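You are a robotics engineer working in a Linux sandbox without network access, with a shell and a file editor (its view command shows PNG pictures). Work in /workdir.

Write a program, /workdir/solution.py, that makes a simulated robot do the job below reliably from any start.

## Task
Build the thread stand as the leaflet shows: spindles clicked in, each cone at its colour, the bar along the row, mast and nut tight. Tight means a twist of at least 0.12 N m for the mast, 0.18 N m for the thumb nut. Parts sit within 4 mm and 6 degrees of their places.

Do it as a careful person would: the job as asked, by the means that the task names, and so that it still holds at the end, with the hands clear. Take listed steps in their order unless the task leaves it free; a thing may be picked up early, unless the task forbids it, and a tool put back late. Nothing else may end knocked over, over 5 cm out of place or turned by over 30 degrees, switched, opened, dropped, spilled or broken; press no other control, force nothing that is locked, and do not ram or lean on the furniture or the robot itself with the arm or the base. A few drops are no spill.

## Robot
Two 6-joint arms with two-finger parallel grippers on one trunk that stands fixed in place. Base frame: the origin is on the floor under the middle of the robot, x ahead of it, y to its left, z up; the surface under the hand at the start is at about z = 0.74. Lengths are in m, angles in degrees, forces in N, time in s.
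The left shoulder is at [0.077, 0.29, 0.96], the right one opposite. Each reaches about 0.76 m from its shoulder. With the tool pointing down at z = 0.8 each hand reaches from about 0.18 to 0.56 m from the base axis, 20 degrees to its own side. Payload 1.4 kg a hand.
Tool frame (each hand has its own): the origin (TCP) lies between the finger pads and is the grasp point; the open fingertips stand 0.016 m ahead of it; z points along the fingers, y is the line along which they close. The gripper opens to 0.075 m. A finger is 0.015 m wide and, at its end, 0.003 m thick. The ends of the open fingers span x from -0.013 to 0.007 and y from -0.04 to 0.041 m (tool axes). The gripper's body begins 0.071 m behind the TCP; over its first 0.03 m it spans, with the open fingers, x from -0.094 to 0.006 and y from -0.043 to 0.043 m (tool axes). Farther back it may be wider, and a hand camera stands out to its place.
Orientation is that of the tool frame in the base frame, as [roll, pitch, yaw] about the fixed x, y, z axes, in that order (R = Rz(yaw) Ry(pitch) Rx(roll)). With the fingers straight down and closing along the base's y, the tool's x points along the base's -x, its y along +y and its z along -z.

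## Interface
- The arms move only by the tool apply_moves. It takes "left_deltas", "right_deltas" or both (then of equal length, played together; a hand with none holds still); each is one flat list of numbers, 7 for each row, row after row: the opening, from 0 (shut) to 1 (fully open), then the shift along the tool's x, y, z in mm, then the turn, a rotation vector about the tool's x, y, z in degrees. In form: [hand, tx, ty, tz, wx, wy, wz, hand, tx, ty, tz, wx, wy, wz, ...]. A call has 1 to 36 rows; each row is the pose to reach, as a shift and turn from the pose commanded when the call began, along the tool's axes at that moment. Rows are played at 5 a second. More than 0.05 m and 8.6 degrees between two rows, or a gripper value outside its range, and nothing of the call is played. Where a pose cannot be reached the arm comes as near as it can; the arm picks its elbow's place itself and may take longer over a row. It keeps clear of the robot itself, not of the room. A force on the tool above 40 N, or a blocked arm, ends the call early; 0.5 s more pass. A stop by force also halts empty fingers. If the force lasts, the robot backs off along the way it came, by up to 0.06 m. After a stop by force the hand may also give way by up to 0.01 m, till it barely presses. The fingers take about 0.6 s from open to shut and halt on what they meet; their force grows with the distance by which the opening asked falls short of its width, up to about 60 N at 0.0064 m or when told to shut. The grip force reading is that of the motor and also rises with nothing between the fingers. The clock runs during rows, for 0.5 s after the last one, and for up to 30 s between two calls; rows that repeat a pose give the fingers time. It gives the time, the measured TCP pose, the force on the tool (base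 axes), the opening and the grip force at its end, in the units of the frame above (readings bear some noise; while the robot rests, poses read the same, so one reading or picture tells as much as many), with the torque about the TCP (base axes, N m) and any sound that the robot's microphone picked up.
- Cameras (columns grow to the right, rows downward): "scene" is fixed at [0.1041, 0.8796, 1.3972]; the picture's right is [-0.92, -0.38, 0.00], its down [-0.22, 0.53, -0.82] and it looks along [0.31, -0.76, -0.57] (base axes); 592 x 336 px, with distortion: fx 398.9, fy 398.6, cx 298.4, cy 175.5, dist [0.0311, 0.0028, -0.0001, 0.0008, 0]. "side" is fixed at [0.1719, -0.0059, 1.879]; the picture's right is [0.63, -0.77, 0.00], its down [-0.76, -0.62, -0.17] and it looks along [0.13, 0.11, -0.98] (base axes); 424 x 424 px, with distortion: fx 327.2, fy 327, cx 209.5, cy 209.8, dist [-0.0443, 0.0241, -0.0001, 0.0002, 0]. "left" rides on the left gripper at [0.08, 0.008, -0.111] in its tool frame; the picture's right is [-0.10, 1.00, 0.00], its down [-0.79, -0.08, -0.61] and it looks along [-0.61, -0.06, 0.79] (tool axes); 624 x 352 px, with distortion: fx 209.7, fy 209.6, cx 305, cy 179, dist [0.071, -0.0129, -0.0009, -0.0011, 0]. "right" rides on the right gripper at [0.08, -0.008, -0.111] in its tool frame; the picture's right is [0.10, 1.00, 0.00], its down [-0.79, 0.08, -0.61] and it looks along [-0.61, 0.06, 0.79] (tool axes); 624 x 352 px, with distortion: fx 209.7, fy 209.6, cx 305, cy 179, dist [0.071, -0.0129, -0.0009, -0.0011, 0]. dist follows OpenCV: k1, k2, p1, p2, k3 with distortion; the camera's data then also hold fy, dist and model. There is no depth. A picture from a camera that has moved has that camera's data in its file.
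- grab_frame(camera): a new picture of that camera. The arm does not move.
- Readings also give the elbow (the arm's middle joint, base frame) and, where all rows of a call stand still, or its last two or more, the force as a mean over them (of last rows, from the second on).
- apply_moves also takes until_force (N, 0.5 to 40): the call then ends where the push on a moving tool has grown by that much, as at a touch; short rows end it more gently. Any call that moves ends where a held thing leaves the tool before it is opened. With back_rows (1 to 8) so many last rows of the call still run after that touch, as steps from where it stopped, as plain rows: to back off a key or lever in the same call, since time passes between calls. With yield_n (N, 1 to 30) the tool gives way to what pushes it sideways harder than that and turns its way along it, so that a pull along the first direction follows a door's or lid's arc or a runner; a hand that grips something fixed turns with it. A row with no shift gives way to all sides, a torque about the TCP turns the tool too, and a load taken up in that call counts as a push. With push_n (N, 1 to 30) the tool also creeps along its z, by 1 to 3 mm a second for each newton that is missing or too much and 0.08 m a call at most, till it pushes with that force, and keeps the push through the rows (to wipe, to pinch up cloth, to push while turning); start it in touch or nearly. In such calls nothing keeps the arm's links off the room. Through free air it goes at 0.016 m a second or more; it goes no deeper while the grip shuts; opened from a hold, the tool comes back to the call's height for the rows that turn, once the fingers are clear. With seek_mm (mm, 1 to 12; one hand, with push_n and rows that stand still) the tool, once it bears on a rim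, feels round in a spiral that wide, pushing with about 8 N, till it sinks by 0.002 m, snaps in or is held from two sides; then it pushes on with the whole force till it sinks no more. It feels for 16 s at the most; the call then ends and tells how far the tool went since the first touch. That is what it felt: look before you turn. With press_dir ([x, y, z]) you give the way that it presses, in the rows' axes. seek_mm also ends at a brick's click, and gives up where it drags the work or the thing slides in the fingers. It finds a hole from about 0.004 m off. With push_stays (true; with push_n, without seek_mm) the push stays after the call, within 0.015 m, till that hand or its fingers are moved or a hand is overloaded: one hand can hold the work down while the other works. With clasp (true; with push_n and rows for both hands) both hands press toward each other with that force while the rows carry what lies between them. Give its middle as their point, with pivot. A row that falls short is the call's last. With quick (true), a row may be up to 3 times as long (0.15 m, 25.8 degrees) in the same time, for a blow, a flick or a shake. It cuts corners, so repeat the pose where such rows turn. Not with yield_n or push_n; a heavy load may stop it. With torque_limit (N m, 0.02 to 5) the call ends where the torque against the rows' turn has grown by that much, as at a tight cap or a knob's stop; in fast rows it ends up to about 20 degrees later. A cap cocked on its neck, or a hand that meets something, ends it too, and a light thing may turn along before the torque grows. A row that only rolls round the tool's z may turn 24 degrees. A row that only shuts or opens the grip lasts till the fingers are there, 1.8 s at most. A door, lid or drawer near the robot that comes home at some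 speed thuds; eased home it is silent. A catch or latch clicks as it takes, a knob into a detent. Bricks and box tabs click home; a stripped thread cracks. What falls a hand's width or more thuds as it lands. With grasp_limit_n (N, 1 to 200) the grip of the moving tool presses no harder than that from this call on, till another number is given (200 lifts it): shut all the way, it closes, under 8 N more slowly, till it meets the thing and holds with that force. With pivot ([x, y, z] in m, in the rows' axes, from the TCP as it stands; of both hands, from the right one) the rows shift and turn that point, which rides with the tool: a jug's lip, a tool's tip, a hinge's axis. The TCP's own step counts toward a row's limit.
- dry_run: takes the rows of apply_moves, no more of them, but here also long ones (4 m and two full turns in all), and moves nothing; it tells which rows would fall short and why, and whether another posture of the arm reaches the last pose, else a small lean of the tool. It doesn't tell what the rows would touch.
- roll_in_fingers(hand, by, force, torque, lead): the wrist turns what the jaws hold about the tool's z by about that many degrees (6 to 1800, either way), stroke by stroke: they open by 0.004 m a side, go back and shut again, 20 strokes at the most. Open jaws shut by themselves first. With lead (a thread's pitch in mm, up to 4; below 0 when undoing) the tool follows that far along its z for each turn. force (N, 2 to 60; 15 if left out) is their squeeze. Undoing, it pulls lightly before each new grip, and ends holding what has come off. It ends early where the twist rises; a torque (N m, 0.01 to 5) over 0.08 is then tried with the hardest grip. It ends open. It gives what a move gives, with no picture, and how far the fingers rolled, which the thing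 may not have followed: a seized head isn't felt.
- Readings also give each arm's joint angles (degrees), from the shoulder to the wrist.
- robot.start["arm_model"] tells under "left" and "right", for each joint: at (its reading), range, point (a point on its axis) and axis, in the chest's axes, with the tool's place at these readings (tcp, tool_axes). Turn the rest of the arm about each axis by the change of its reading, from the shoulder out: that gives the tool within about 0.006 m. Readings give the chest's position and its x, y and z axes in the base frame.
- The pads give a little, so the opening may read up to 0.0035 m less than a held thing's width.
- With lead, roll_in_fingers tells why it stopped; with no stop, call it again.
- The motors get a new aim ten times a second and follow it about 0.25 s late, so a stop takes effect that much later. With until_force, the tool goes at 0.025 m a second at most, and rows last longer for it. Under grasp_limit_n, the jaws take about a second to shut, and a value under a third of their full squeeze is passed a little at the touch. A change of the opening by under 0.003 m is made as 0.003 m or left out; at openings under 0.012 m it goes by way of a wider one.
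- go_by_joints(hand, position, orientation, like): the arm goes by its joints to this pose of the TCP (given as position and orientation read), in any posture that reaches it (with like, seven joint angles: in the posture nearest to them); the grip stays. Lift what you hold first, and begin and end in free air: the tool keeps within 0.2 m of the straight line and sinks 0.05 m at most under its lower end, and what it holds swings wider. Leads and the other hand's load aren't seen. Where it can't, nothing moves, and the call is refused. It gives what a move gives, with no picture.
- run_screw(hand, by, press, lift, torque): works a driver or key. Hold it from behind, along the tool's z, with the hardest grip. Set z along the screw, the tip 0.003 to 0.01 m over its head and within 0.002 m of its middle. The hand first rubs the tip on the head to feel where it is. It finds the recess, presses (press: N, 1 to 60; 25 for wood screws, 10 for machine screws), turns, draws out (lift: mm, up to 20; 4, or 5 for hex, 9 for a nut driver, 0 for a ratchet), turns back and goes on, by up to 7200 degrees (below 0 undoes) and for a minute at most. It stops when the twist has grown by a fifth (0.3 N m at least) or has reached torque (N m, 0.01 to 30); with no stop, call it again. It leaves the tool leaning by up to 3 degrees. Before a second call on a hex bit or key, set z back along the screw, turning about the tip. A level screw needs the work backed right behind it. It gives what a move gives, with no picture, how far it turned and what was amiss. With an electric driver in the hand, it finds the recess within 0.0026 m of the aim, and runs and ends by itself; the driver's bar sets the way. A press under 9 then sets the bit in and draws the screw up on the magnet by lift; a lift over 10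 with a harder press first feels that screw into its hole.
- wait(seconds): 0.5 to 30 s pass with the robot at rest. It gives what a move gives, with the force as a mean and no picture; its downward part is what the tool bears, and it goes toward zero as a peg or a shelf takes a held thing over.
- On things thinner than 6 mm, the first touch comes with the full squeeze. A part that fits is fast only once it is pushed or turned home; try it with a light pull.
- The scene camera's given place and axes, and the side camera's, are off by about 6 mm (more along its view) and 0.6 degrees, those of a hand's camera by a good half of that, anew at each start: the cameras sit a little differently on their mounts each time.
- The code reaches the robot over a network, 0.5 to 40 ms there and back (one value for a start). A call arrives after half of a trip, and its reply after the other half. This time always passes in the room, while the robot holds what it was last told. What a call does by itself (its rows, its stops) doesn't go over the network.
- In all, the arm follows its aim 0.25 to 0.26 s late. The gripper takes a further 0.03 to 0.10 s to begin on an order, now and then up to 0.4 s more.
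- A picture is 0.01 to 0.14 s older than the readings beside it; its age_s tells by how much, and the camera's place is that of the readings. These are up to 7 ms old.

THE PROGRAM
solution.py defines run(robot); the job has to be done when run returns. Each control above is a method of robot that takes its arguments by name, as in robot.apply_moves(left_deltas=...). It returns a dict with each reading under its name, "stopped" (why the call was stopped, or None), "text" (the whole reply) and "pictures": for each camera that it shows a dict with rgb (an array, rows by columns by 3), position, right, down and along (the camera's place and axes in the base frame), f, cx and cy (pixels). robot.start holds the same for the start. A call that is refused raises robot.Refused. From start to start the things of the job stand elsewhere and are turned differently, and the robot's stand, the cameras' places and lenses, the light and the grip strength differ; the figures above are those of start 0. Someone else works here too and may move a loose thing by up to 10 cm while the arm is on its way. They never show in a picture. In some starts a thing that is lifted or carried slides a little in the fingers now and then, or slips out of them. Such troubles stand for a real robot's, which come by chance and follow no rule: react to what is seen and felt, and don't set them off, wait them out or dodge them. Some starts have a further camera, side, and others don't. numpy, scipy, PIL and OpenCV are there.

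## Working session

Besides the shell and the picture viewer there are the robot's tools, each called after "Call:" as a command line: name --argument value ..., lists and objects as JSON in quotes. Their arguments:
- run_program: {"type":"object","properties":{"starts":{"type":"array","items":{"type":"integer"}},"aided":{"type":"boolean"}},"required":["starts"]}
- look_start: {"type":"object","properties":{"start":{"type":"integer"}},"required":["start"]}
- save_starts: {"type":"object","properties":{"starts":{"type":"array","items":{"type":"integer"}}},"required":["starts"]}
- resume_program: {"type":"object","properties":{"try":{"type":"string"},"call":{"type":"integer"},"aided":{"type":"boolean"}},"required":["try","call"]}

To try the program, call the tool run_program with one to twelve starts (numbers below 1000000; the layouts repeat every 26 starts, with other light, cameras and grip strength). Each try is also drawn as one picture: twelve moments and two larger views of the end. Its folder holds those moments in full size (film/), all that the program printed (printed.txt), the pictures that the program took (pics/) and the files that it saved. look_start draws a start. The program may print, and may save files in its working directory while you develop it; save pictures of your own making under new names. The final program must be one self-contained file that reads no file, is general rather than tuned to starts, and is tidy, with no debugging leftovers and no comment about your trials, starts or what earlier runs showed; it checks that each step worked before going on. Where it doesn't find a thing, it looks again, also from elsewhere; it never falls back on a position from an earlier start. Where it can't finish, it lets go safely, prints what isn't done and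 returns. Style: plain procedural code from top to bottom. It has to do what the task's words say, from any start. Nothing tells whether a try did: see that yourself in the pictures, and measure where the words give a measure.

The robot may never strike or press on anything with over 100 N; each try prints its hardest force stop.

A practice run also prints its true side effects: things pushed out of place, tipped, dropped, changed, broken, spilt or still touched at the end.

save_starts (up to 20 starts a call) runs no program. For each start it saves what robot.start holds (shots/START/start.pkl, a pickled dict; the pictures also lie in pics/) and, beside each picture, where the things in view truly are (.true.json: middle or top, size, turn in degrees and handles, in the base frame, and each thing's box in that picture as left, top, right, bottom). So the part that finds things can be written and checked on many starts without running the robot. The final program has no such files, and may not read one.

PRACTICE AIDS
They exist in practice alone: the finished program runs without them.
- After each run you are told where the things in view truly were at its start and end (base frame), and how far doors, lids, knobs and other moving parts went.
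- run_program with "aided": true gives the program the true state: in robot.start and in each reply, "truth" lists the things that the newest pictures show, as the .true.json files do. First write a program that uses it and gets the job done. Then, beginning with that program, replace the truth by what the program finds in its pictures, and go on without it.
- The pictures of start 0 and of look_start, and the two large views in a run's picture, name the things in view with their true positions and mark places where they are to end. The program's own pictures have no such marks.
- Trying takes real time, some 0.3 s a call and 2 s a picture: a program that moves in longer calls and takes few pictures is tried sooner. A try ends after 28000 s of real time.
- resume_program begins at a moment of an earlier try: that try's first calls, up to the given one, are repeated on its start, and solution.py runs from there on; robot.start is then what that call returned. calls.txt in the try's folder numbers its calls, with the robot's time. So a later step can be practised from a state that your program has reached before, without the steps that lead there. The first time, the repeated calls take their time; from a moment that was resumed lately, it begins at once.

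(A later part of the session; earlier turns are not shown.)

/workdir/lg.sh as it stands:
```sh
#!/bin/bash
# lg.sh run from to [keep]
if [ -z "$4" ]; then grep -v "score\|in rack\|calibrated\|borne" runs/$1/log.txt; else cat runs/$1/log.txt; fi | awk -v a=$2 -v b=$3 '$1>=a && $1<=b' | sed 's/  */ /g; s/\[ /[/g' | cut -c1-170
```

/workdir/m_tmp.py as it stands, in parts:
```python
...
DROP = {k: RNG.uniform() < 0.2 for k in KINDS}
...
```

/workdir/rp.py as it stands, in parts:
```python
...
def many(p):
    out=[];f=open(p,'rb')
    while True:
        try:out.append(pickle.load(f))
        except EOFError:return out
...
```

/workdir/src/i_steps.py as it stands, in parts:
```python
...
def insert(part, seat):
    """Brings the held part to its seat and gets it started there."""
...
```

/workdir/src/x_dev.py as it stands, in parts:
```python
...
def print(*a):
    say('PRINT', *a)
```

```bash
cd /workdir; sed -n 1,330p src/i_steps.py
```

```text
# ---------------------------------------------------------------- taking and setting down

# Doubts about a pose, along and about the thing's own axes.
STANDING = np.array([8 * MM, 8 * MM, 3 * MM, 0.4 * DEG, 0.4 * DEG, 3 * DEG])
SEATED = np.array([0.4 * MM, 0.4 * MM, 0.7 * MM, 0.35 * DEG, 0.35 * DEG, 2 * DEG])
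SETTLING = np.array([0.7 * MM, 0.7 * MM, 4 * MM, 1.5 * DEG, 1.5 * DEG, 4 * DEG])
HELD = np.array([2 * MM, 0.4 * MM, 1.3 * MM, 0.6 * DEG, 2 * DEG, 0.7 * DEG])


def doubt_of(thing):
    """The doubt about a thing's pose; it grows where the thing has been seen to have given way."""
    if thing.parent is None:
        return FALLEN if lies(thing) else STANDING
    if is_held(thing):
        return np.hypot(HELD, thing.slack * [1, 0, 1, 0, 1, 0] / 1.5)
    return SEATED if thing.home or thing.kind in RODS else np.hypot(SETTLING, thing.slack * [0, 0, 1, 1, 1, 0] / 1.5)


def measure(arm, views, things, reach=9):
    """Fits things to pictures, with the arm as it stood for the last one; returns the support for the last thing."""
    stance = views[-1].stances[arm.name]
    newest = [view for view in views if view.stances[arm.name] is stance]
    sightings = [(view, [thing for thing in things if thing is not arm.load or view.stances[arm.name] is stance])
                 for view in views]
    free = [(thing.slack, doubt_of(thing)) for thing in things] + [(thing.bias, 0.3) for thing in things]
    free += [(view.stances[view.arm.name].play, PLAY * (1 if view.arm is arm else 5)) for view in views
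             if view.stances[view.arm.name] is not stance]
    free += [(view.stances[other_arm(arm).name].play, 5 * PLAY) for view in views if things[-1] is other_arm(arm).load]
    found = fit(sightings, free, (reach, 4, 2.5, 1.5, 1.5))
    say('   borne', ' '.join('%s %s' % (t.kind, '/'.join('%.2f' % support(found, t, v) for v in newest)) for t in things))  # DEV
    first = things[0]
    if first.parent is None and (np.linalg.norm(first.slack[:3]) > 0.018 or things[1:] and best_support(found, first, newest) < 0.3):
        raise Setback(f'the {first.kind} is not where it was')
    return best_support(found, things[-1], newest)


def try_poses(part, views, entry, values):
    """Fits a part again with one entry of its slack started at each of these values, and keeps the likeliest pose."""
    now, trials = part.slack.copy(), []
    for value in (now[entry], *values):
        part.slack[:], part.slack[entry] = now, value
        score = merit(fit([(view, [part]) for view in views], [(part.slack, doubt_of(part))], (3, 2, 1.5)))
        trials.append((score if trials else max(score, 0) + 1.5 * len(views), part.slack.copy()))
    part.slack[:] = max(trials, key=lambda trial: trial[0])[1]
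    if np.abs(part.slack[entry] - now[entry]) > (3 * MM if entry < 3 else 3 * DEG): say('  POSE JUMPS', entry, now[:3] * 1000, now[3:] / DEG, part.slack[:3] * 1000, part.slack[3:] / DEG, np.array([t[0] for t in trials]))  # DEV


def follow_slide(part, views):
    try_poses(part, views, 2, np.arange(0, -29, -4) * MM)


def follow_swing(part, views):
    try_poses(part, views, 4, np.arange(-7, 8) * (2 if part.kind in RODS + ('bar',) else 7) * DEG)


def carriers_of(part):
    """What a part stands on, from the table up."""
    if part.parent is world.base:
        return [world.base] + [thing for thing in stack_at(part.place) if thing is not part]
    return [part.parent] if hasattr(part.parent, 'kind') else []


def sight(arm, part, views, least, reach=9):
    """Adds a picture to the views and locates a part in them; after several setbacks less of it has to show."""
    views.append(look(arm))
    if measure(arm, views[-3:], carriers_of(part) + [part], reach) < least / (1 + (world.setbacks > 2)):
        raise Setback(f'the {part.kind} is not where it was')


def row_heading(kind, row, yaw):
    """A heading, turned into line with a row where the part has to lie along it."""
    return yaw + (yaw_of(frame(row)[1]) - yaw + np.pi / 2) % np.pi - np.pi / 2 if kind == 'bar' or lies(row) else yaw


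def go_to(arm, place, R, opening=None):
    q, ok = solve(arm, place, R)
    if not ok:
        raise Setback(f'the place is beyond the reach of the {arm.name} arm')
    if not other_arm(arm).load:
        park(other_arm(arm))
    travel(arm, q, opening)


def reach_for(part, grip, yaw, hover):
    """Brings the open fingers round a part, correcting by sight on the way down; round a toppled one they may touch the ground."""
    arm, views, last = grip.arm, [], 0.01 * bool(grip.tilt)

    def goal(rise):
        return gripping(part, grip, row_heading(part.kind, part, yaw), rise)

    go_to(arm, *goal(hover), grip.opening)
    sight(arm, part, views, 0.35, 18)
    say('  at hover', (tool_pose(arm)[0] - goal(hover)[0]) * 1000)  # DEV
    (settle_at if last or is_held(part) else slide)(arm, *goal(0.03))
    sight(arm, part, views, 0.2)
    say('  at 30', (tool_pose(arm)[0] - goal(0.03)[0]) * 1000)  # DEV
    for _ in range(3):
        settle_at(arm, *goal(last), step=4 * MM)
        sight(arm, part, views, 0)
        say('  at 0', (tool_pose(arm)[0] - goal(last)[0]) * 1000, root_of(part).slack[:3] * 1000)  # DEV
        if np.linalg.norm(tool_pose(arm)[0] - goal(last)[0]) < 1.8 * MM:
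            break
    if last:
        slide(arm, *goal(0.0), step=2 * MM, free=False)
        say('  down', (tool_pose(arm)[0] - goal(0.0)[0]) * 1000, arm.wrench[:3])  # DEV
    return views


def has_hold(arm):
    return abs(arm.width + 0.7 * MM - arm.due) < 4 * MM


def grasp(part, grip):
    grip.arm.due = grip.width
    set_fingers(grip.arm, 0, PARTS[part.kind].force)
    if not has_hold(grip.arm):
        say('  width', grip.arm.width)  # DEV
        set_fingers(grip.arm, grip.opening)
        raise Setback(f'the fingers did not close on the {part.kind}')


def attach(part, grip):
    """From now on the part rides with the tool, lined up between the pads."""
    (p, R, _), (p_tool, R_tool, _) = frame(part), frame(grip.arm)
    across = np.array([0.0, 1.0, 0.0])
    axis = unit(R_tool.T @ R[:, 2] * (1 - across))
    part.parent, part.R = grip.arm, np.array([np.cross(across, axis), across, axis]).T
    part.place = R_tool.T @ (p + R[:, 2] * grip.at - p_tool) * (1 - across) - axis * grip.at
    part.pivot, part.slack[:] = (grip.at + 5 * MM * (not grip.tilt)) * UP, 0
    grip.arm.load, part.grip, part.tries = part, grip, 0


def take_hold(part, grip):
    """Closes the fingers on a part; returns the heading with which they hold it."""
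    yaw, carriers = picking(part, grip)[1], carriers_of(part)
    say('TAKE', part.kind, part.colour, grip.arm.name, 'tilt %d at %.0f pitch %.0f lean %.0f draw %.0f yaw %.0f' % (grip.tilt / DEG, grip.at * 1000, grip.pitch / DEG, grip.lean / DEG, grip.draw * 1000, yaw / DEG))  # DEV
    reach_for(part, grip, yaw, PARTS[part.kind].hover)
    grasp(part, grip)
    attach(part, grip)
    if carriers:
        level(carriers[0])
    world.heard.clear()
    return yaw


def measure_hold(part):
    """Finds out how a part sits in the fingers."""
    arm = part.parent
    views = [look(arm)]
    measure(arm, views, [part], 14)
    follow_slide(part, views)
    if part.grip.tilt:
        follow_swing(part, views)
    measure(arm, views, [part], 4)
    if not has_hold(arm):
        raise Setback(f'the {part.kind} is not in the fingers')
    say('  held', arm.width, part.slack[:3] * 1000, part.slack[3:] / DEG)  # DEV


def take(part, grip):
    """Lifts a part clear of its surroundings."""
    part.origin = make_thing(part.kind, *frame(part)[:2]) if part.parent is None and abs(part.R[2, 2]) > 0.997 else None
    arm, yaw = grip.arm, take_hold(part, grip)
    p, R = tool_pose(arm)
    lift = way_in(grip, PARTS[part.kind].hover) - way_in(grip, 0.0)
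    slide(arm, p + posed(yaw, 0) @ lift, R)
    if grip.tilt:
        rise(arm, 0.14 - lift[2])
    measure_hold(part)


def pass_on(part):
    """Passes a part that is held from its side or from below to the other hand, which takes it from its top."""
    giver = part.parent
    dev_snapshot('pass', part)  # DEV
    cost, posture, grip, yaw = plan_meeting(part, giver, hold_of(part), part.grip.width)
    if np.isinf(cost):
        raise Miss(f'the hands find no way to pass the {part.kind} on')
    say('PASS', part.kind, 'cost %.1f pitch %.0f at %.0f yaw %.0f' % (cost, grip.pitch / DEG, grip.at * 1000, yaw / DEG), posture / DEG)  # DEV
    park(grip.arm)
    travel(giver, posture)
    measure_hold(part)
    reach_for(part, grip, yaw, 0.06)
    grasp(part, grip)
    set_fingers(giver, min(WIDEST, giver.due + 14 * MM))
    attach(part, grip)
    giver.load, part.origin = None, None
    draw_back(giver)
    park(giver)
    measure_hold(part)
    part.seat = best_seat(part, grip.arm, hold_of(part))[1]


def let_go(part, place, R, parent=None):
    """Opens the fingers, and notes where the part is expected to be."""
    arm = part.parent
    set_fingers(arm, min(WIDEST, arm.due + 14 * MM))
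    put(part, place, R, parent)
    part.pivot, part.entered, arm.load = np.zeros(3), False, None


def rise(arm, height):
    """Lifts the hand straight up, as far as it reaches."""
    (p, R), heights = tool_pose(arm), np.linspace(0, height, 9)
    reached = np.cumprod(solve(arm, p + above(heights[1:]), R, arm.q)[1]).sum()
    if reached:
        slide(arm, p + heights[reached] * UP, R)


def draw_back(arm):
    p, R = tool_pose(arm)
    slide(arm, p - 0.06 * R[:, 2], R, step=4 * MM)


def spots_for(part, wanted):
    """Where a held part may be left: on the wanted spot, standing elsewhere if it can stand, or on its side."""
    if wanted:
        yield wanted
    for tilt in TILTS[part.kind]:
        yield from free_spots(part, tilt) if tilt == 0 or tilt > 45 else []


def set_down(part, wanted):
    """Sets the held part down on a spot, or on another one if the hand has no room there, feeling for the ground."""
    arm, data = part.parent, PARTS[part.kind]

    def goal(rise):
        return tool_for(hold_of(part), spot.place + above(rise), yaw, slant=slant)

    for spot in spots_for(part, wanted):
        slant, yaws = np.eye(3), headings(arm, part.kind, spot.place, spot)
        if has_toppled(spot):
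            slant, yaws = spot.R, np.arange(0, 360, 180 if lies(spot) else 15) * DEG
        yaw = yaws[:, None]
        cost, yaw = best(way_costs(arm, goal([5 * MM, 0.025, 0.05, data.hover]), arm.due + 16 * MM), yaws)
        if np.isfinite(cost):
            break
    else:
        part.tries, part.spot = 0, None
        raise Setback(f'there is no room to set the {part.kind} down')
    say('SET DOWN', part.kind, spot.place * 1000, spot.R[:, 2], 'yaw %.0f' % (yaw / DEG))  # DEV
    go_to(arm, *goal(data.hover))
    views = [look(arm)]
    follow_slide(part, views)
    follow_swing(part, views)
    settle_at(arm, *goal(0.018))
    slide(arm, *goal(-6 * MM), step=2 * MM, free=False)
    say('  down', (place_of(part) - spot.place) * 1000, arm.wrench)  # DEV
    let_go(part, spot.place, spot.R if has_toppled(spot) else posed(yaw, 0))
    rise(arm, data.hover)


# ---------------------------------------------------------------- putting parts on their seats

GAP = 5 * MM
# Offsets along and across the heading that are tried till a part goes in.
SEARCH = np.array([(-0.3, 0), (-1.6, 0), (-0.3, 0), (1, 0), (-0.9, 1.3), (-0.9, -1.3), (-2.9, 0), (0.5, 1.3), (0.5, -1.3),
                   (2.3, 0)]) * MM
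STEERING = [1, 3, 4]
TIGHT = {'mast': 0.12, 'nut': 0.18}


def on_axis(seat, height):
    """The point at a height over the table on the axis of a seat, or of the rod that stands in it."""
    if not stack_at(seat):
        return on_base(seat, height)
    rod = next(thing for thing in stack_at(seat) if thing.kind in RODS)
    p, R, _ = frame(rod)
    return p + R[:, 2] * (height - rod.place[2])


def post_watcher(part, seat):
    """Takes the other hand to where its camera sees the seat from the side; returns the arms that can look."""
    arm, rim = part.parent, on_axis(seat, PARTS[part.kind].rim)
    watcher = other_arm(arm)
    q, eyes = viewpoints(watcher, rim, [0.2, 0.25, 0.32, 0.4], [15, 28, 42], [-30, 0, 30], 0.03)
    sights = eyes - rim
    worth = np.linalg.norm(np.cross(unit(sights), unit(place_of(arm.camera) - rim)), axis=1) ** 2 / np.linalg.norm(sights, axis=1)
    worth *= np.abs(np.cross(unit(sights), frame(part)[1][:, 0])[:, 2]) + 0.5
    blockers = [blocker for blocker in screens(watcher, stances_now())
                if not any(blocker[0] is thing for thing in [part] + stack_at(seat))]
    points = rim + above([0.002, 0.012, 0.024])
    clear = [k for k in np.argsort(-worth)[:80] if not hidden(points, eyes[k], blockers).any()]
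    for k in clear[:3]:
        try:
            travel(watcher, q[k], WIDEST)
            say('  watcher', sights[k] * 1000, 'merit %.1f' % worth[k], len(q))  # DEV
            return [arm, watcher]
        except Setback as setback:
            print(f'a view is left out: {setback}')
    return [arm]


def observe(part, seat, lookers, earlier):
    """Measures the held part and its seat; returns where the rim is."""
    arm, things = part.parent, [world.base] + stack_at(seat) + [part]
    views = [look(looker) for looker in lookers]
    borne = measure(arm, earlier + views, things, 9 if earlier else 16)
    if not earlier:
        follow_slide(part, views)
    if not earlier or borne < 0.5:
        follow_swing(part, views)
        borne = measure(arm, earlier + views, things, 4)
    if not has_hold(arm):
        raise Setback(f'the {part.kind} has left the fingers')
    if borne < 0.3:
        raise Miss(f'the {part.kind} is not made out in the fingers')
    earlier += views[:1] * (not earlier)
    return on_axis(seat, PARTS[part.kind].rim)


def steering(part, target):
    """Splits the way from the held part's foot to a target into turns of the shoulder and of two wrist joints.

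    Also gives the way that the shoulder takes it for each metre that it rises, and how far aside from that each
    turn of the wrist takes it.
    """
    arm, foot = part.parent, place_of(part)
    _, _, axes, points = chain(arm, arm.q + arm.zero)
    motions = jacobian(foot - arm.shift, axes, points)[:3, STEERING]
    turns, slope = np.linalg.solve(motions, target - foot), motions[:, 0] / motions[2, 0]
    aside = (motions[:, 1:] - np.outer(slope, motions[2, 1:])) * turns[1:]
    return SimpleNamespace(turns=turns, slope=slope, gap=-turns[0] * motions[2, 0], asides=np.linalg.norm(aside, axis=0),
                           miss=np.linalg.norm(aside.sum(1)))


def steer(part, target, tolerance):
    """Nudges the joints till, by their readings, the shoulder alone would lower the held part's foot to a target."""
```

```bash
cd /workdir; sed -n 330,610p src/i_steps.py; cat rp.py fall.py
```

```text
    """Nudges the joints till, by their readings, the shoulder alone would lower the held part's foot to a target."""
    for count in range(12):
        course, change = steering(part, target), np.zeros(6)
        needed = [(1 - GAP / course.gap) * (not 2 * MM < course.gap < 9 * MM), *(course.asides > tolerance)]
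        change[STEERING] = course.turns * needed
        if not change.any():
            break
        nudge(part.parent, change)
    say('  steered', count, course.asides * 1000, 'gap %.1f' % (course.gap * 1000), part.parent.knack[:, STEERING].ravel() / DEG)  # DEV


def line_up(part, seat, yaw, offset, lookers, earlier):
    """Steers the part's foot to just over the rim, so that the shoulder alone can lower it in; returns its target."""
    arm, tolerance = part.parent, (1.5 if part.kind == 'cone' else 0.5) * MM
    for count in range(7):
        target = observe(part, seat, lookers, earlier) + posed(yaw, 0)[:, :2] @ offset
        course, heading = steering(part, target), row_heading(part.kind, world.base, yaw)
        askew = turn_between(frame(part)[1], posed(heading, 0))[:3 if part.kind == 'bar' else 2]
        say('  way', (target - place_of(part)) * 1000, 'miss %.2f' % (course.miss * 1000), 'askew', askew / DEG, 'hold', part.slack[:3] * 1000, part.slack[3:] / DEG)  # DEV
        if course.gap > 0.015 or course.miss > 5 * MM or (np.linalg.norm(askew) > 1.6 * DEG and count < 3):
            slide(arm, *tool_for(hold_of(part), target + 9 * MM * course.slope, heading), step=4 * MM)
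        elif course.miss > tolerance * (1 + 0.25 * count) or not MM < course.gap < 0.01:
            steer(part, target, tolerance / 2)
        else:
            return target
    raise Miss(f'the {part.kind} cannot be lined up')


def dip(part, target, yaw):
    """Lowers the part past the rim by the shoulder alone, then straight down, with a light push where it sticks."""
    arm, course, change = part.parent, steering(part, target), np.zeros(6)
    change[1] = course.turns[0] * (1 + 2.5 * MM / course.gap)
    goal = tool_pose(arm)[0][2] - course.gap - PARTS[part.kind].dip
    glide(arm, arm.q + np.linspace(0, 1, 6)[1:, None] * change, free=False)
    for pushes_left in (2, 1, 0):
        p, R = tool_pose(arm)
        say('    dip', (place_of(part) - target) * 1000, arm.wrench[:3])  # DEV
        slide(arm, p + (goal - p[2]) * UP, R, step=1.5 * MM, free=False)
        if not pushes_left or tool_pose(arm)[0][2] - goal < 1.5 * MM:
            break
        say('    stuck', (place_of(part) - target) * 1000, arm.wrench[:3])  # DEV
        play(arm, [at_ease(arm, arm.q) + yield_under(arm, arm.q, posed(yaw, 0) @ [-2, 0, -6])] * 4)


def insert(part, seat):
    """Brings the held part to its seat and gets it started there."""
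    arm, data, earlier = part.parent, PARTS[part.kind], []
    level(world.base)
    cost, yaw = placing(arm, part.kind, hold_of(part), seat)
    say('ASSEMBLE', part.kind, seat[0], 'yaw %.0f cost %.1f' % (yaw / DEG, cost))  # DEV
    if np.isinf(cost):
        part.tries = np.inf
        raise Miss(f'the {part.kind} cannot be brought to its seat in this hold')
    go_to(arm, *tool_for(hold_of(part), on_axis(seat, data.rim + data.approach), yaw))
    lookers = post_watcher(part, seat)
    for _ in SEARCH:
        offset, part.dips = SEARCH[part.dips % len(SEARCH)], part.dips + 1
        target, leaning = line_up(part, seat, yaw, offset, lookers, earlier), part.slack[4]
        dip(part, target, yaw)
        way = observe(part, seat, lookers, earlier) - place_of(part)
        say('  DIPPED', part.kind, offset * 1000, way * 1000, arm.wrench[:3])  # DEV
        if way[2] > data.proof and np.hypot(*way[:2]) < (8 if part.kind == 'cone' else 3.5) * MM:
            part.entered, part.yaw = True, row_heading(part.kind, world.base, yaw)
            return
        rise(arm, max(way[2], 0) + 9 * MM)
        if abs(part.slack[4] - leaning) > 8 * DEG and part.kind not in RODS:
            part.tries = np.inf
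            raise Miss(f'the {part.kind} has turned in the fingers')
    raise Miss(f'the {part.kind} does not go in')


def height_of(part):
    return place_of(part)[2] - place_of(world.base)[2]


def lower(part, seat, height):
    """Lowers the part along its seat's axis in short stages, till it is at a height or is held up."""
    arm, now = part.parent, height_of(part)
    for stage in np.linspace(now, height, int(abs(now - height) / 0.025) + 2)[1:]:
        slide(arm, *tool_for(hold_of(part), on_axis(seat, stage), part.yaw), step=3 * MM, free=False)
        say('  lowered to %.1f' % (stage * 1000), (place_of(part) - on_axis(seat, stage)) * 1000, arm.wrench[:3])  # DEV
        if height_of(part) - stage > 5 * MM:
            break


def lowest_release(part, seat):
    """How far down the hand has room to take a part that slides along a spindle."""
    arm, data = part.parent, PARTS[part.kind]
    heights = np.linspace(data.release, data.seat, 8)
    q, ok = solve(arm, *tool_for(hold_of(part), on_axis(seat, 0) + above(heights), part.yaw))
    ok &= clearance(arm, q, data.width + 16 * MM) > 3 * MM
    return heights[max(np.cumprod(ok).sum() - 1, 0)]


def press_in(arm):
    """Pushes a spindle down harder and harder till it clicks, or till the robot stops the push."""
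    q = arm.q
    for force in (14, 21, 27, 32, 37, 42):
        if world.heard:
            break
        try:
            play(arm, [at_ease(arm, q) + yield_under(arm, q, -force * UP)] * 4)
        except Setback:
            break
        say('  press', force, arm.wrench, world.heard)  # DEV
    glide(arm, np.linspace(arm.q, q, 4)[1:], free=False)
    return bool(world.heard)


def withstands_pull(arm):
    """Pulls lightly at the held part and feels whether it stays where it is."""
    q, (p, R) = arm.q, tool_pose(arm)
    slide(arm, p + 10 * MM * UP, R, step=2 * MM, free=False)
    firm = tool_pose(arm)[0][2] - p[2] < 5 * MM
    say('  pull', (tool_pose(arm)[0] - p) * 1000, arm.wrench[:3])  # DEV
    if firm:
        glide(arm, np.linspace(arm.q, q, 4)[1:], free=False)
    return firm


def swing(arm, hold, foot, last, **how):
    """Takes the hand round a part's axis to another heading."""
    first = last + (yaw_of(tool_pose(arm)[1] @ hold[1]) - last + np.pi) % (2 * np.pi) - np.pi
    follow(arm, *tool_for(hold, foot, np.linspace(first, last, int(abs(last - first) / (6 * DEG)) + 2)[1:]), **how)


def start_thread(part, seat):
    """Turns the held part clockwise under a light push, as far as the hand has room."""
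    arm, hold, foot = part.parent, hold_of(part), on_axis(seat, height_of(part))
    yaws = part.yaw - np.arange(12) * 10 * DEG
    costs = column_costs(arm, hold, foot, yaws, [0, 0.025], PARTS[part.kind].opening)
    part.yaw = yaws[np.cumprod(np.isfinite(costs[1:])).sum()]
    swing(arm, hold, foot, part.yaw, force=-3 * UP, free=False)
    play(arm, [at_ease(arm, arm.q)])
    say('  first stroke %.0f' % ((yaws[0] - part.yaw) / DEG), (place_of(part) - foot) * 1000, arm.wrench)  # DEV


def fasten(part, seat):
    """Takes an entered part as far as it goes in this grip; returns whether it may be let go."""
    arm, data = part.parent, PARTS[part.kind]
    park(other_arm(arm))
    if part.kind in THREADED:
        start_thread(part, seat)
        return withstands_pull(arm)
    if part.kind == 'spindle':
        lower(part, seat, data.seat + 1.5 * MM)
        return press_in(arm) or withstands_pull(arm)
    release = lowest_release(part, seat)
    lower(part, seat, release - 1.5 * MM)
    return height_of(part) < max(release + 5 * MM, data.rim - 0.03)


def withdraw(part, seat):
    """Leaves the part on its seat and lifts the hand clear."""
    arm, data = part.parent, PARTS[part.kind]
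    clear = data.rim + data.approach - height_of(part)
    height = (data.seat + height_of(part)) / 2 if part.kind in THREADED else data.seat
    let_go(part, on_base(seat, height), frame(world.base)[1], world.base)
    part.fast = part.kind not in THREADED
    rise(arm, clear)


def find_on_seat(part, views):
    """Locates a part on the axis of its seat, also where it has stuck higher up; returns whether it is seen there."""
    arm, data, things = views[-1].arm, PARTS[part.kind], carriers_of(part) + [part]
    part.place[2], part.slack[:] = data.seat, 0
    borne = measure(arm, views, things, 12)
    if not borne > 0.4:
        part.slack[:] = 0
        try_poses(part, views, 2, np.arange(0, data.rim - data.seat, 6 * MM))
        borne = measure(arm, views, things, 4)
    level(world.base)
    say('  SEATED', part.kind, part.slack[:3] * 1000, part.slack[3:] / DEG, 'borne %.2f' % borne, [t.slack[5] / DEG for t in things if t.kind == 'bar'])  # DEV
    return borne > 0.4


def check_seated(arm, part):
    """Looks how a part sits on its seat, if need be from elsewhere; a part that isn't there counts as lost."""
    pose = None
    for looker in (None, arm, other_arm(arm)):
        views = look_closely(looker, on_base(part.seat, PARTS[part.kind].seat), 2) if looker else [look(arm)]
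        if views and find_on_seat(part, views):
            pose = part.slack.copy()
            if np.hypot(*pose[:2]) < 3 * MM and abs(pose[2]) < 4 * MM and np.abs(pose[3:]).max() < 5 * DEG:
                part.home, part.slack[:] = part.fast, 0
                return
    if pose is None:
        forget(part)
    else:
        part.slack[:] = pose


def confirm(arm, part):
    check_seated(arm, part)
    if not part.home:
        raise Setback(f'the {part.kind} does not sit on its seat')


def assemble(part, seat):
    """Brings the held part to its seat and leaves it there."""
    arm = part.parent
    if not part.entered:
        insert(part, seat)
    if not fasten(part, seat):
        part.entered = False
        rise(arm, PARTS[part.kind].rim + 0.02 - height_of(part))
        raise Miss(f'the {part.kind} has not taken hold')
    withdraw(part, seat)
    if part.fast:
        confirm(arm, part)


def seat_again(part):
    """Takes hold of a part that is on its seat but not home, and takes it the rest of the way."""
    costs = picking_costs(part)
    if np.isinf(costs.min()):
        raise Setback(f'there is no room to take the {part.kind} again')
    part.yaw, part.entered = take_hold(part, grips(part)[costs.argmin()]), True
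    assemble(part, part.seat)


def plan_strokes(part):
    """The grip, and the first and last heading, of the longest easy strokes round a threaded part."""
    options = []
    for grip in grips(part):
        yaws = bearing(grip.arm, place_of(part)) + TURNS
        costs = column_costs(grip.arm, grip.hold, on_base(MIDDLE, PARTS[part.kind].seat), yaws,
                             [0.001, 0.02, 0.045], grip.opening, ignore=[part])
        options += [(costs[first - span:first + 1].max() + grip.cost / 2 - 0.3 * span, grip, yaws[first], yaws[first - span])
                    for span in range(4, 15) for first in range(span, len(yaws))]
    cost, *plan = min(options, key=lambda option: option[0])
    if np.isinf(cost):
        raise Setback(f'there is no room to turn the {part.kind}')
    return plan


def upright_foot(part, grip):
    """Where a part's foot would be if it stood upright under the point that is gripped."""
    p, R, _ = frame(part)
    return p + (R[:, 2] - UP) * grip.at


def stroke(part, grip, last):
    """Grips a threaded part and turns it to a heading; returns the twist with which it then resists, nan if the grip slips."""
    arm = grip.arm
    grasp(part, grip)
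    try:
        swing(arm, grip.hold, upright_foot(part, grip), last, free=False)
    except Setback as setback:
        if 'left the tool' not in str(setback):
            raise
    twist = arm.wrench[5] if has_hold(arm) else np.nan
    say('  stroke', arm.wrench, arm.width, 'z %.1f' % (part.slack[2] * 1000), world.heard)  # DEV
    set_fingers(arm, PARTS[part.kind].width + 16 * MM)
    return twist


def tighten(part):
    """Screws a part down stroke by stroke, with short ones at the end, till it has resisted twice, or once beyond doubt."""
    level(world.base)
    grip, first, last = plan_strokes(part)
    arm = grip.arm
    say('TIGHTEN', part.kind, arm.name, 'pitch %.0f from %.0f to %.0f' % (grip.pitch / DEG, first / DEG, last / DEG))  # DEV
    views, resisted, twist = reach_for(part, grip, first, 0.04), 0, 0
    for _ in range(int(10 * 2 * np.pi / (first - last))):
        twist = stroke(part, grip, last if twist < 0.13 else first - 20 * DEG)
        resisted += int(twist > TIGHT[part.kind] + 0.06) + int(twist > TIGHT[part.kind] + 0.17)
        if resisted >= 2:
            part.fast = True
            rise(arm, 0.035)
            return confirm(arm, part)
        swing(arm, grip.hold, upright_foot(part, grip), first)
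        sight(arm, part, views, 0.2)
        settle_at(arm, *tool_for(grip.hold, upright_foot(part, grip), first), tolerance=1.8 * MM)
    raise Setback(f'the {part.kind} does not get tight')
"replay of snapshots"
import sys,pickle,io,glob,os,numpy as np,cv2
from off import *
def many(p):
    out=[];f=open(p,'rb')
    while True:
        try:out.append(pickle.load(f))
        except EOFError:return out
class Run:
    def __init__(s,name,S=None):
        s.dir='/workdir/runs/'+name;s.S=S or load('abcdefghijx');s.S.DEV.on=False
        s.log=many(s.dir+'/log.pkl')
        if isinstance(s.log[0],list):s.log=s.log[0]
        s.files=sorted((f for f in glob.glob(s.dir+'/pics/*.png') if not os.path.basename(f).startswith('000')),key=lambda f:int(os.path.basename(f).split('_')[0]))
        s.cache={}
        s.start=None
    def pic(s,i):
        if i not in s.cache:s.cache[i]=cv2.imread(s.files[i])[...,::-1].copy()
        return s.cache[i]
    def get(s,tag,call,k=0):
        c=[e for e in s.log if e[0]==tag and e[1]>=call];e=c[k]
        run=s
        class U(pickle.Unpickler):
            def persistent_load(self,i): return None if i=='robot' else run.pic(i)
        w,what=U(io.BytesIO(e[2])).load()
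        s.S.world.__dict__.clear();s.S.world.__dict__.update(w.__dict__);s.S.world.ledge=s.S.make_thing('ledge',[0,0,.74]);s.call=e[1]
        return what
    def calls(s,tag,a=0,b=1e9): return [e[1] for e in s.log if e[0]==tag and a<=e[1]<=b]
def around(S,view,found,point,half=(60,60),s=4,text=''):
    eye,axes,_=S.frame(view.arm.camera,view.stances);u=S.project(view.arm,(point-eye)@axes)
    H,W=view.rgb.shape[:2];x,y=W-1-u[0],H-1-u[1]
    x=int(np.clip(x-half[0],0,W-2*half[0]));y=int(np.clip(y-half[1],0,H-2*half[1]))
    return overlay(S,view,found,s,(x,y,2*half[0],2*half[1]),text)
def show(ims,cols): cv2.imwrite('/workdir/v/a.png',mont(ims,cols))
from rp import *
import time
S=load('abcdefghijx');S.DEV.on=False
CASES=[(0,110,'mast'),(1,100,'mast'),(2,100,'mast'),(3,100,'mast'),(5,100,'mast'),(6,100,'mast'),(7,100,'mast'),(8,100,'mast'),(9,100,'mast'),(10,100,'mast'),(12,100,'mast'),
(0,280,'spindle'),(2,300,'spindle'),(3,290,'spindle'),(4,310,'spindle'),(5,380,'spindle'),(6,290,'spindle'),(7,270,'spindle'),(8,310,'spindle'),(10,300,'spindle'),(12,360,'spindle'),('049_start0',100,'spindle'),('049_start3',110,'spindle'),('049_start4',100,'spindle'),
(2,540,'dish'),(3,420,'dish'),(6,510,'dish'),(2,660,'adapter'),(3,540,'adapter'),(6,640,'adapter'),(9,530,'adapter'),('049_start6',190,'adapter'),('049_start8',200,'adapter'),('049_start10',200,'cone'),
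(4,1090,'nut'),(5,850,'nut'),(9,790,'nut'),('049_start12',300,'nut'),(12,810,'bar')]
def setup(n,c):
    R=Run(n if isinstance(n,str) else '050_start%d'%n,S)
    first,=R.get('stock',0,1);first=[v for v in first if v.call<=R.calls('stock')[0]]
    views,=R.get('seek',c)
    for v in first:v.arm=S.world.arms[v.arm.name=='right']
    S.world.first_views=first
    return R,views
def good_views(views,pt):
    def inside(v):
        eye,axes,_=S.frame(v.arm.camera,v.stances);u=S.project(v.arm,(pt-eye)@axes);return 60<u[0]<564 and 40<u[1]<310 and S.open_pixels(v)[int(u[1]),int(u[0])]>0
    return sorted([v for v in views if inside(v)],key=lambda v:np.linalg.norm(S.frame(v.arm.camera,v.stances)[0]-pt))
def picture(views,p,text,k=0):
    pt=S.middle_of(p);vs=good_views(views,pt)
    if not vs:return np.zeros((280,360,3),np.uint8)
    v=vs[min(k,len(vs)-1)]
    found=S.fit([(v,[p])],[(p.slack,1e-7)],(2,))
    return around(S,v,found,pt,(90,70),2,text)

TRUE={(0,'mast'):(455,48),(1,'mast'):(650,-193),(5,'mast'):(461,-305),(6,'mast'):(478,-87),(7,'mast'):(612,-130),(8,'mast'):(530,-195),(9,'mast'):(428,-280),(10,'mast'):(530,-340),(12,'mast'):(378,-175),
(0,'spindle'):(515,110),(2,'spindle'):(492,-46),(5,'spindle'):(344,-163),(7,'spindle'):(576,125),(8,'spindle'):(355,3),(10,'spindle'):(473,-39),(12,'spindle'):(437,-78),('049_start0','spindle'):(478,0),('049_start3','spindle'):(437,246),('049_start4','spindle'):(464,292)}
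```

```bash
cd /workdir; ./lg.sh 052_start17 1045 1186 | head -70; echo; ./lg.sh 052_start16 632 840 | grep -v "at hover\|at 30\|at 0" | head -70
```

```text
1045 2182.3 !! heard: thud | stops so far: 1
1045 2182.3 DROP cone row 6 26 [415.89 374.55 902.77]
1047 2185.6 PRINT setback: dev drop
1091 2300.4 plan cone [412.57 391.43 740. ] 0.14 cost 0.6
1091 2300.4 TAKE cone purple left tilt 0 at 75 pitch 40 lean 0 draw 0 yaw 15
1093 2310.6 at hover [2.43 -1.71 3.05]
1095 2313.7 at 30 [0.9 0.55 0.44]
1097 2316.7 at 0 [-1.44 -0.14 0.9 ] [-0.57 -0.89 -2.08]
1099 2322.9 !! stops so far: 1 | stopped in row 16 (left hand): the held thing left the tool; the commanded pose is now the measured one
1100 2323.7 PRINT setback: stopped in row 16 (left hand): the held thing left the tool; the commanded pose is now the measured one
1146 2444.9 plan cone [406.53 389.45 740. ] 0.14 cost 2.0
1146 2444.9 TAKE cone purple left tilt 0 at 75 pitch 35 lean 0 draw 0 yaw 34
1148 2454.7 at hover [0.5 0.96 -7.44]
1150 2457.3 at 30 [-1.35 -0.36 2.08]
1155 2465.2 at 0 [-0.01 0.47 1.97] [-0.47 -1.14 -1.53]
1160 2471.5 at 0 [-0.29 0.52 0.14] [-0.41 -0.46 -1.47]
1163 2477.5 held 0.0528 [-0.39 0.09 0.13] [0.48 -0.32 0.01]
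1163 2477.5 ASSEMBLE cone 0.14 yaw -38 cost 1.6
1166 2495.8 watcher [-120.74 -209.13 64.7 ] merit 5.8 80
1168 2495.8 way [1.9 -5.47 -40.44] miss 12.04 askew [-1.1 -0.87] hold [-0.13 0.14 -0.12] [0.51 -0.18 -0.01]
1171 2500.5 way [5.31 -3.44 -0.99] miss 6.55 askew [-1.36 -1.32] hold [-0.23 0.13 -0.08] [0.49 -0.09 0. ]
1174 2502.8 way [1.79 -5.54 -1.32] miss 6.10 askew [-1.36 -0.92] hold [-0.2 0.13 -0.1 ] [0.49 -0.15 0.01]
1177 2505.1 way [-0.6 0.42 -6.32] miss 0.72 askew [-0.29 -0.16] hold [-0.19 0.13 -0.1 ] [0.52 -0.21 0. ]
1178 2507.7 dip [-1.26 2.22 -6.85] [-0.2 0.8 -2.7]
1179 2509.9 stuck [-2.14 2.38 -8.74] [1.1 -0.9 -0.8]
1180 2511.2 dip [-13.12 13.03 -27.09] [-2.4 4. -1.2]
1183 2514.6 POSE JUMPS 4 [1.46 -0.01 -0.05] [-0.05 -4.94 -0.02] [-2.78 0.13 0.47] [-0.33 -13.78 -0.12] [11.92 -17.14 -13.78 -13.81 2.75 12.76 12.74 8.61 -9.8 -1.5 -15.57 
1183 2514.6 DIPPED cone [-0.3 0. ] [0.11 -3.65 21.29] [0.3 -0.7 -1.7]
1185 2523.2 PRINT setback: the way is beyond the reach of the left arm
1185 2523.2 PRINT setback: the way is beyond the reach of the left arm
1185 2523.2 FAILED cone
1185 2523.2 PRINT setback: the way is beyond the reach of the left arm
1185 2523.2 PRINT setback: the way is beyond the reach of the left arm
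1185 2523.2 PRINT setback: the way is beyond the reach of the left arm
1185 2523.2 PRINT setback: the way is beyond the reach of the left arm
1185 2523.2 FAILED bar
1185 2523.2 cpu 197.291713724

 632 1717.9 !! heard: thud
 632 1717.9 DROP cone row 22 35 [407.64 63.72 932.7 ]
 634 1721.2 PRINT setback: dev drop
 697 1908.3 plan cone [384.22 323.97 740. ] 0.056 cost 500.0
 697 1908.3 PRINT setback: no cone can be brought to its seat
 767 2143.5 plan cone [383.76 323.77 740. ] 0.056 cost 500.0
 767 2143.5 PRINT setback: no cone can be brought to its seat
 821 2333.7 plan rescue cone 30 of 115 ['6.6', '8.0', '8.4']
 821 2333.7 TAKE cone teal left tilt -86 at 62 pitch 10 lean 0 draw 0 yaw 17
 829 2355.5 down [-0.18 -0.4 -0.69] [-0.6 0.1 -0.1]
 833 2365.1 held 0.0541 [-0.74 0.07 -0.33] [0.12 -0.4 -0.01]
 833 2365.1 PASS cone cost 4.8 pitch 5 at 83 yaw 285 [41.16 10.68 76.71 30.84 91.46 83.58]
 835 2370.7 held 0.0541 [-0.42 -0.26 0.12] [0.03 -0.84 -0. ]
```

```bash
cd /workdir; export OMP_NUM_THREADS=1 OPENBLAS_NUM_THREADS=1; cat > /tmp/mv.py <<'E'
import sys
sys.path.insert(0,'/workdir')
from rp import *
np.set_printoptions(precision=1,suppress=True,linewidth=200)
n,a,b,k=sys.argv[1],int(sys.argv[2]),int(sys.argv[3]),int(sys.argv[4])
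for c,arms in many('/workdir/runs/%s/moves.pkl'%n):
    if a<=c<=b:
        aim,q,w,width,lag=arms[k];print(c,np.degrees(q),np.degrees(aim-q),w[:3],'%.1f'%(width*1000))
E
python3 /tmp/mv.py 052_start17 1163 1186 0; sed -n 60,142p src/b_kin.py; ls runs/052_start17 runs/052_start17/film
```

```text
1164 [ 31.5  20.9  68.3  49.3 117.5  28. ] [-41.6 -18.9  56.3 -27.4 -12.   -4.9] [-2.4  0.8 -2.9] 52.8
1165 [48.1 51.6 36.2 60.3 97.2 11.7] [-16.3 -29.4  29.6  -9.   19.6  15.3] [ 1.1 -1.3 -0.7] 52.8
1166 [48.1 51.6 36.2 60.3 97.2 11.7] [ 0.1 -1.1  0.1 -0.8 -0.1  0. ] [ 1.3 -0.7 -1.1] 52.8
1169 [48.3 49.2 49.8 49.6 97.2 12. ] [ -0.1   1.3 -13.5   9.9  -0.1  -0.2] [ 0.9 -1.6 -0.5] 52.8
1172 [48.  48.9 50.3 49.  97.2 11.4] [ 0.3 -0.7 -1.2 -0.5  0.   0.4] [-1.1  0.1 -2.2] 52.8
1175 [48.3 48.7 50.  48.3 97.2 11.7] [-0.1 -0.7 -0.3 -0.5 -0.  -0. ] [-0.7  0.9 -0.5] 52.8
1178 [48.2 50.1 49.9 48.5 97.2 11.7] [-0.  -2.2 -0.2 -0.7 -0.1  0. ] [-0.2  0.8 -2.7] 52.8
1179 [48.3 50.  50.5 48.1 97.2 11.7] [-0.  -1.  -0.7 -0.3 -0.  -0. ] [ 1.1 -0.9 -0.8] 52.8
1180 [48.4 51.7 50.2 50.3 97.2 11.6] [-0.2 -2.4  0.8 -3.7 -0.   0.1] [-2.4  4.  -1.2] 52.8
1181 [48.4 52.5 47.1 53.3 97.2 11.6] [ 0.  -0.8  4.9 -2.6 -0.4  0.1] [ 0.3 -0.7 -1.7] 52.8
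1184 [48.3 52.5 47.  53.3 97.2 11.6] [ 0.1 -1.2 -0.8  0.1 -0.  -0. ] [ 0.1 -0.4 -1.7] 52.8
1185 [48.3 52.5 47.  53.3 97.2 11.6] [ 0.1 -1.2 -0.8  0.  -0.  -0. ] [-0.2  0.3 -1.3] 52.8
    middles = [(points[..., 1, :] + points[..., 2, :]) / 2, (points[..., 2, :] + points[..., 3, :]) / 2,
               points[..., 4, :], points[..., 5, :], p + R @ [-0.04, 0, -0.1]]
    torque = np.zeros(np.shape(q))
    for k, (middle, mass) in enumerate(zip(middles, LINK_MASS)):
        lever = np.cross(middle[..., None, :] - points, -9.81 * mass * UP)
        torque[..., :k + 2] += (axes * lever).sum(-1)[..., :k + 2]
    return FLEX * torque


def tool_pose(arm, q=None):
    """Where the tool truly is at these joint readings, by the calibrated model."""
    q = arm.q if q is None else q
    p, R, _, _ = chain(arm, q + arm.zero + sag(arm, q))
    return p + arm.shift, R


def solve(arm, place, R, seed=None):
    """Joint readings that truly put the tool at one or many poses, and which of them are within reach."""
    shape = np.broadcast_shapes(np.shape(place)[:-1], np.shape(R)[:-2])
    place = np.broadcast_to(place - arm.shift, shape + (3,)).reshape(-1, 3)
    R = np.broadcast_to(R, shape + (3, 3)).reshape(-1, 3, 3)
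    if seed is None:
        wrist = place - 0.15 * R[:, :, 2] - arm.point[0]
        seed = np.tile(np.array([0, 30, 85, 45, 90, 0]) * DEG, (len(place), 1))
        seed[:, 0] = np.arctan2(wrist[:, 1], wrist[:, 0]) * np.sign(arm.axis[0, 2])
    else:
        seed = np.broadcast_to(seed + arm.zero, shape + (6,)).reshape(-1, 6)
    q = seed.copy()
    weight = np.array([1, 1, 1, 0.2, 0.2, 0.2])
    miss = np.ones(len(q))
    busy = np.arange(len(q))
    for _ in range(22):
        p, axes_now, axes, points = chain(arm, q[busy])
        error = np.concatenate([place[busy] - p, turn_between(axes_now, R[busy])], -1) * weight
        miss[busy] = np.linalg.norm(error, axis=1)
        going = miss[busy] > 2e-5
        if not going.any():
            break
        J = (jacobian(p, axes, points) * weight[:, None])[going]
        Jt = np.swapaxes(J, 1, 2)
        step = np.linalg.solve(Jt @ J + 5e-5 * np.eye(6), Jt @ error[going][..., None])[..., 0]
        busy = busy[going]
        q[busy] += step * np.minimum(1, 0.5 / np.abs(step).max(1, keepdims=True))
        q[busy] = np.clip(q[busy], arm.low - 0.1, arm.high + 0.1)
    q = q - arm.zero
    q = q - sag(arm, q - sag(arm, q))
    ok = (miss < 2e-4) & (q > arm.low).all(1) & (q < arm.high).all(1)
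    return q.reshape(shape + (6,)), ok.reshape(shape)


def make_arm(name):
    start = world.robot.start
    model = start['arm_model'][name]
    chest = np.array(start['chest position'])
    axis = unit(np.array(model['axis'], float)[JOINTS])
    skew = np.array([np.cross(np.eye(3), a) for a in axis])
    limits = np.array(model['range'])[JOINTS] * DEG
    left, _, right = np.linalg.svd(np.array(model['tool_axes']).T)
    arm = SimpleNamespace(
        name=name, at=np.array(model['at'])[JOINTS] * DEG, axis=axis, skew=skew, skew2=skew @ skew,
        point=np.array(model['point'])[JOINTS] + chest, tcp=np.array(model['tcp']) + chest, tool=left @ right,
        low=limits[:, 0] + 5 * DEG, high=limits[:, 1] - 5 * DEG, zero=np.zeros(6), shift=np.zeros(3),
        lag=np.zeros((2, 6)), knack=np.zeros((2, 6)), opening=WIDEST, due=0.0, load=None, stance=None)
    arm.high[2] = min(arm.high[2], 170 * DEG)
    take_readings(arm, start)
    arm.aim = arm.q.copy()
    return arm


def take_readings(arm, reply):
    """Keeps the arm's readings; the joint angles are sharpened with the finer reading of the pose."""
    read = np.array(reply[arm.name + '_joint angles'])[JOINTS] * DEG
    R_read = Rotation.from_euler('xyz', reply[arm.name + '_orientation'], degrees=True).as_matrix()
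    p, R, axes, points = chain(arm, read)
    J = jacobian(p, axes, points)
    weight = np.array([10, 10, 10, 1, 1, 1.0])
    error = np.r_[reply[arm.name + '_position'] - p, turn_between(R, R_read)]
    arm.q = read + np.linalg.lstsq(np.vstack([J * weight[:, None], np.eye(6)]),
                                   np.r_[error * weight, np.zeros(6)], rcond=None)[0]
    arm.wrench = np.r_[reply[arm.name + '_wrist_force'], reply[arm.name + '_moment']]
    arm.width = reply[arm.name + '_width']
    if arm.stance is None or np.abs(arm.q - arm.stance.q).max() > 0.03 * DEG or arm.width != arm.stance.width:
        arm.stance = SimpleNamespace(arm=arm, q=arm.q, width=arm.width, play=np.zeros(6))
runs/052_start17:
calls.txt
film
film.png
log.pkl
log.txt
moves.pkl
pics
printed.txt
solution.py

runs/052_start17/film:
00_0s.png
01_55s.png
02_133s.png
03_232s.png
04_385s.png
05_608s.png
06_832s.png
07_1084s.png
08_1347s.png
09_1662s.png
10_2051s.png
11_2523s.png
```

```bash
cd /workdir; cat > /tmp/pl.sh <<'E'
#!/bin/bash
grep -E "pose|DROP|PRINT|plan|TAKE|PASS|SET DOWN|width|  down" /workdir/runs/$1/log.txt | awk -v a=$2 -v b=$3 '$1>=a && $1<=b' | sed 's/  */ /g; s/\[ /[/g; s/\. / /g; s/\.\]/]/g' | cut -d' ' -f2,4- | cut -c1-${4:-125}
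E
chmod +x /tmp/pl.sh; /tmp/pl.sh 052_start16 632 822; echo; /tmp/pl.sh 052_start19 765 935
```

```text
632 DROP cone row 22 35 [407.64 63.72 932.7 ]
634 PRINT setback: dev drop
663 pose mast [322 65 792] 0.13 -> [325 68 786] [75 111] borne 0.18 -33(75,111) -34(-108,66) -34(64,120) -34(-120,53) -35(70,
663 pose mast [395 -87 792] 0.07 -> [399 -124 785] [-81 101] borne 0.26 -15(-81,101) -18(-81,101) -18(-78,101) -19(99,78) -20
663 pose mast [313 29 750] 0.04 -> [299 59 750] [111 90] borne 0.28 -12(111,90) -14(-68,90) -17(-64,88) -19(113,90) -19(116,9
674 pose mast [299 59 750] -11.89 -> [298 59 750] [112 90] borne 0.25 -21(112,90) -25(-69,90) -26(-69,90) -26(-69,90) -26(-68
686 pose mast [399 -124 785] -14.97 -> [405 -156 779] [-83 98] borne 0.22 -24(-83,98) -25(-80,101) -25(102,79) -26(-82,99) -2
697 pose cone [296 129 801] 0.73 -> [297 143 768] [85 93] borne 0.11 -22(85,93) -25(56,93) -25(88,93) -27(87,93) -28(57,93)
697 pose cone [249 192 758] 0.25 -> [251 189 768] [103 93] borne 0.14 -24(103,93) -24(105,93) -27(4,93) -28(4,93) -28(30,93)
697 pose cone [243 45 759] 0.23 -> [241 54 768] [-83 93] borne 0.09 -34(-83,93) -37(0,0) -38(0,0) -38(-83,93) -38(91,93)
697 plan cone [384.22 323.97 740 ] 0.056 cost 500.0
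697 PRINT setback: no cone can be brought to its seat
728 pose mast [339 82 761] 0.07 -> [343 94 764] [80 90] borne 0.25 -20(80,90) -21(80,90) -21(80,88) -28(-105,86) -29(-104,84)
728 pose mast [400 -107 757] 0.06 -> [391 -66 753] [-78 89] borne 0.31 -8(-78,89) -11(-77,93) -20(97,104) -23(-80,87) -25(-84
728 pose mast [498 -71 802] 0.06 -> [462 -82 822] [12 116] borne 0.38 -2(12,116) -17(8,119) -17(6,120) -21(4,122) -21(3,122)
739 pose mast [462 -82 822] -2.33 -> [477 -82 812] [11 117] borne 0.20 -38(11,117) -40(10,118) -41(11,117) -44(11,117) -44(12
745 pose mast [391 -66 753] -8.47 -> [391 -75 755] [-82 87] borne 0.30 -7(-82,87) -15(98,96) -16(-82,79) -16(94,102) -16(-83,
756 pose mast [343 94 764] -19.53 -> [340 61 764] [-99 90] borne 0.25 -26(-99,90) -27(-100,90) -28(81,90) -28(-100,90) -30(-9
767 pose cone [296 121 801] 0.70 -> [295 123 768] [122 93] borne 0.14 -29(122,93) -30(-152,93) -31(122,93) -31(122,93) -32(88
767 pose cone [235 51 753] 0.31 -> [237 52 771] [110 97] borne 0.08 -22(110,97) -22(106,93) -22(-62,93) -23(90,93) -23(108,98
767 pose cone [276 164 749] 0.29 -> [275 162 769] [-169 92] borne 0.01 -36(-169,92) -36(155,93) -39(154,93) -40(32,93) -40(15
767 plan cone [383.76 323.77 740 ] 0.056 cost 500.0
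767 PRINT setback: no cone can be brought to its seat
798 pose mast [325 55 788] 0.07 -> [339 85 779] [65 107] borne 0.18 -26(65,107) -28(63,107) -30(-116,72) -30(62,112) -32(-116
798 pose mast [396 -3 744] 0.04 -> [396 -3 750] [91 90] borne -0.19 -4(91,90) -4(-89,90) -4(91,90) -4(-89,90) -4(91,90)
798 pose mast [502 -72 804] 0.06 -> [499 -73 807] [3 124] borne 0.19 -34(3,124) -34(-176,57) -34(3,126) -35(5,123) -35(-176,5
810 pose cone [303 112 799] 0.68 -> [297 116 785] [-163 87] borne 0.69 24(-163,87) 23(-163,87) 5(-163,87) 3(-163,88) -5(-162,
810 pose cone [243 172 758] 0.29 -> [243 170 768] [-90 93] borne 0.10 -30(-90,93) -31(-59,93) -32(-179,93) -34(91,93) -34(-14
810 pose cone [332 60 744] 0.17 -> [325 56 773] [-146 87] borne -0.08 -25(-146,87) -26(-145,85) -29(-145,84) -35(-63,93) -36(
821 pose cone [297 116 785] 24.12 -> [297 116 785] [-163 86] borne 0.69 48(-163,86) 47(-163,86) 47(-163,86) 47(-163,86) 35(-1
821 plan rescue cone 30 of 115 ['6.6', '8.0', '8.4']
821 TAKE cone teal left tilt -86 at 62 pitch 10 lean 0 draw 0 yaw 17

765 DROP cone row 15 32 [420.16 323.76 942.52]
767 PRINT setback: dev drop
798 pose mast [499 242 803] 0.20 -> [515 253 801] [44 120] borne 0.37 -5(44,120) -11(-133,61) -19(45,120) -22(-132,58) -23(44
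798 pose mast [494 333 804] 0.18 -> [522 360 795] [51 116] borne 0.28 -16(51,116) -35(55,112) -36(-129,63) -37(53,115) -38(55
798 pose mast [501 285 797] 0.11 -> [488 261 818] [52 116] borne 0.15 -37(52,116) -38(-128,61) -40(48,118) -40(53,115) -40(-1
809 pose mast [515 253 801] -5.11 -> [527 262 800] [-137 61] borne 0.22 -45(-137,61) -46(43,119) -46(45,119) -54(-137,61) -55
819 pose mast [522 360 795] -15.85 -> [522 357 795] [50 117] borne 0.22 -30(50,117) -31(49,117) -34(50,117) -46(51,116) -47(5
830 pose cone [509 311 785] 0.65 -> [513 312 768] [-83 93] borne 0.74 37(-83,93) 37(-82,93) 37(-83,93) 31(-83,93) 31(-82,93)
830 pose cone [550 341 743] 0.28 -> [550 345 768] [-178 93] borne 0.15 -29(-178,93) -29(-178,93) -29(2,93) -30(-178,93) -31(1
830 pose cone [454 263 823] 0.30 -> [455 257 768] [-92 93] borne 0.10 -10(-92,93) -10(-122,93) -10(-93,93) -10(-92,93) -11(-1
841 pose cone [513 312 768] 37.20 -> [512 312 768] [-82 93] borne 0.77 43(-82,93) 43(-82,93) 43(-82,93) 43(-82,93) 43(-82,93)
841 plan rescue cone 48 of 109 ['3.1', '13.3', '13.3']
841 TAKE cone orange left tilt 92 at 62 pitch -25 lean -0 draw 0 yaw -82
848 down [-0.88 0.28 -2.97] [0.8 -0.4 -0.4]
850 !! stopped in row 13 (left hand): the held thing left the tool; the commanded pose is now the measured one
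851 PRINT setback: stopped in row 13 (left hand): the held thing left the tool; the commanded pose is now the measured one
883 pose mast [500 247 786] 0.18 -> [514 259 782] [49 110] borne 0.22 -27(49,110) -30(47,110) -36(45,110) -40(51,109) -46(50,
883 pose mast [476 304 812] 0.20 -> [460 281 830] [61 124] borne 0.12 -40(61,124) -41(62,123) -42(65,124) -46(65,125) -46(63,
883 pose mast [501 207 784] 0.08 -> [469 165 792] [-126 68] borne 0.28 -19(-126,68) -19(53,110) -22(54,110) -24(54,111) -24(-
894 pose mast [469 165 792] -18.87 -> [462 154 800] [52 112] borne 0.16 -42(52,112) -44(53,114) -44(52,112) -45(52,114) -45(5
905 pose cone [495 283 786] 0.64 -> [500 285 768] [-81 93] borne 0.69 36(-81,93) 29(-81,93) 28(-81,93) -9(91,93) -31(92,89)
905 pose cone [538 316 744] 0.26 -> [538 320 768] [3 93] borne 0.15 -41(3,93) -42(-1,93) -42(1,93) -46(0,0) -46(31,93)
905 pose cone [438 255 809] 0.23 -> [439 257 768] [179 93] borne 0.13 -17(179,93) -18(180,93) -18(151,93) -19(1,93) -20(147,9
915 pose cone [500 285 768] 36.28 -> [500 283 768] [-81 93] borne 0.77 55(-81,93) 55(-81,93) 54(-81,93) 54(-81,93) 46(-81,93)
915 plan rescue cone 505 of 1759 ['13.9', '14.0', '14.0']
915 TAKE cone orange left tilt -92 at 62 pitch 0 lean -0 draw -0 yaw 99
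928 down [-0.5 0.04 -0.68] [-0.4 -0.2 0.2]
932 PASS cone cost 3.7 pitch 35 at 75 yaw 285 [24.51 20.58 71.99 54.21 48.93 63.91]
```

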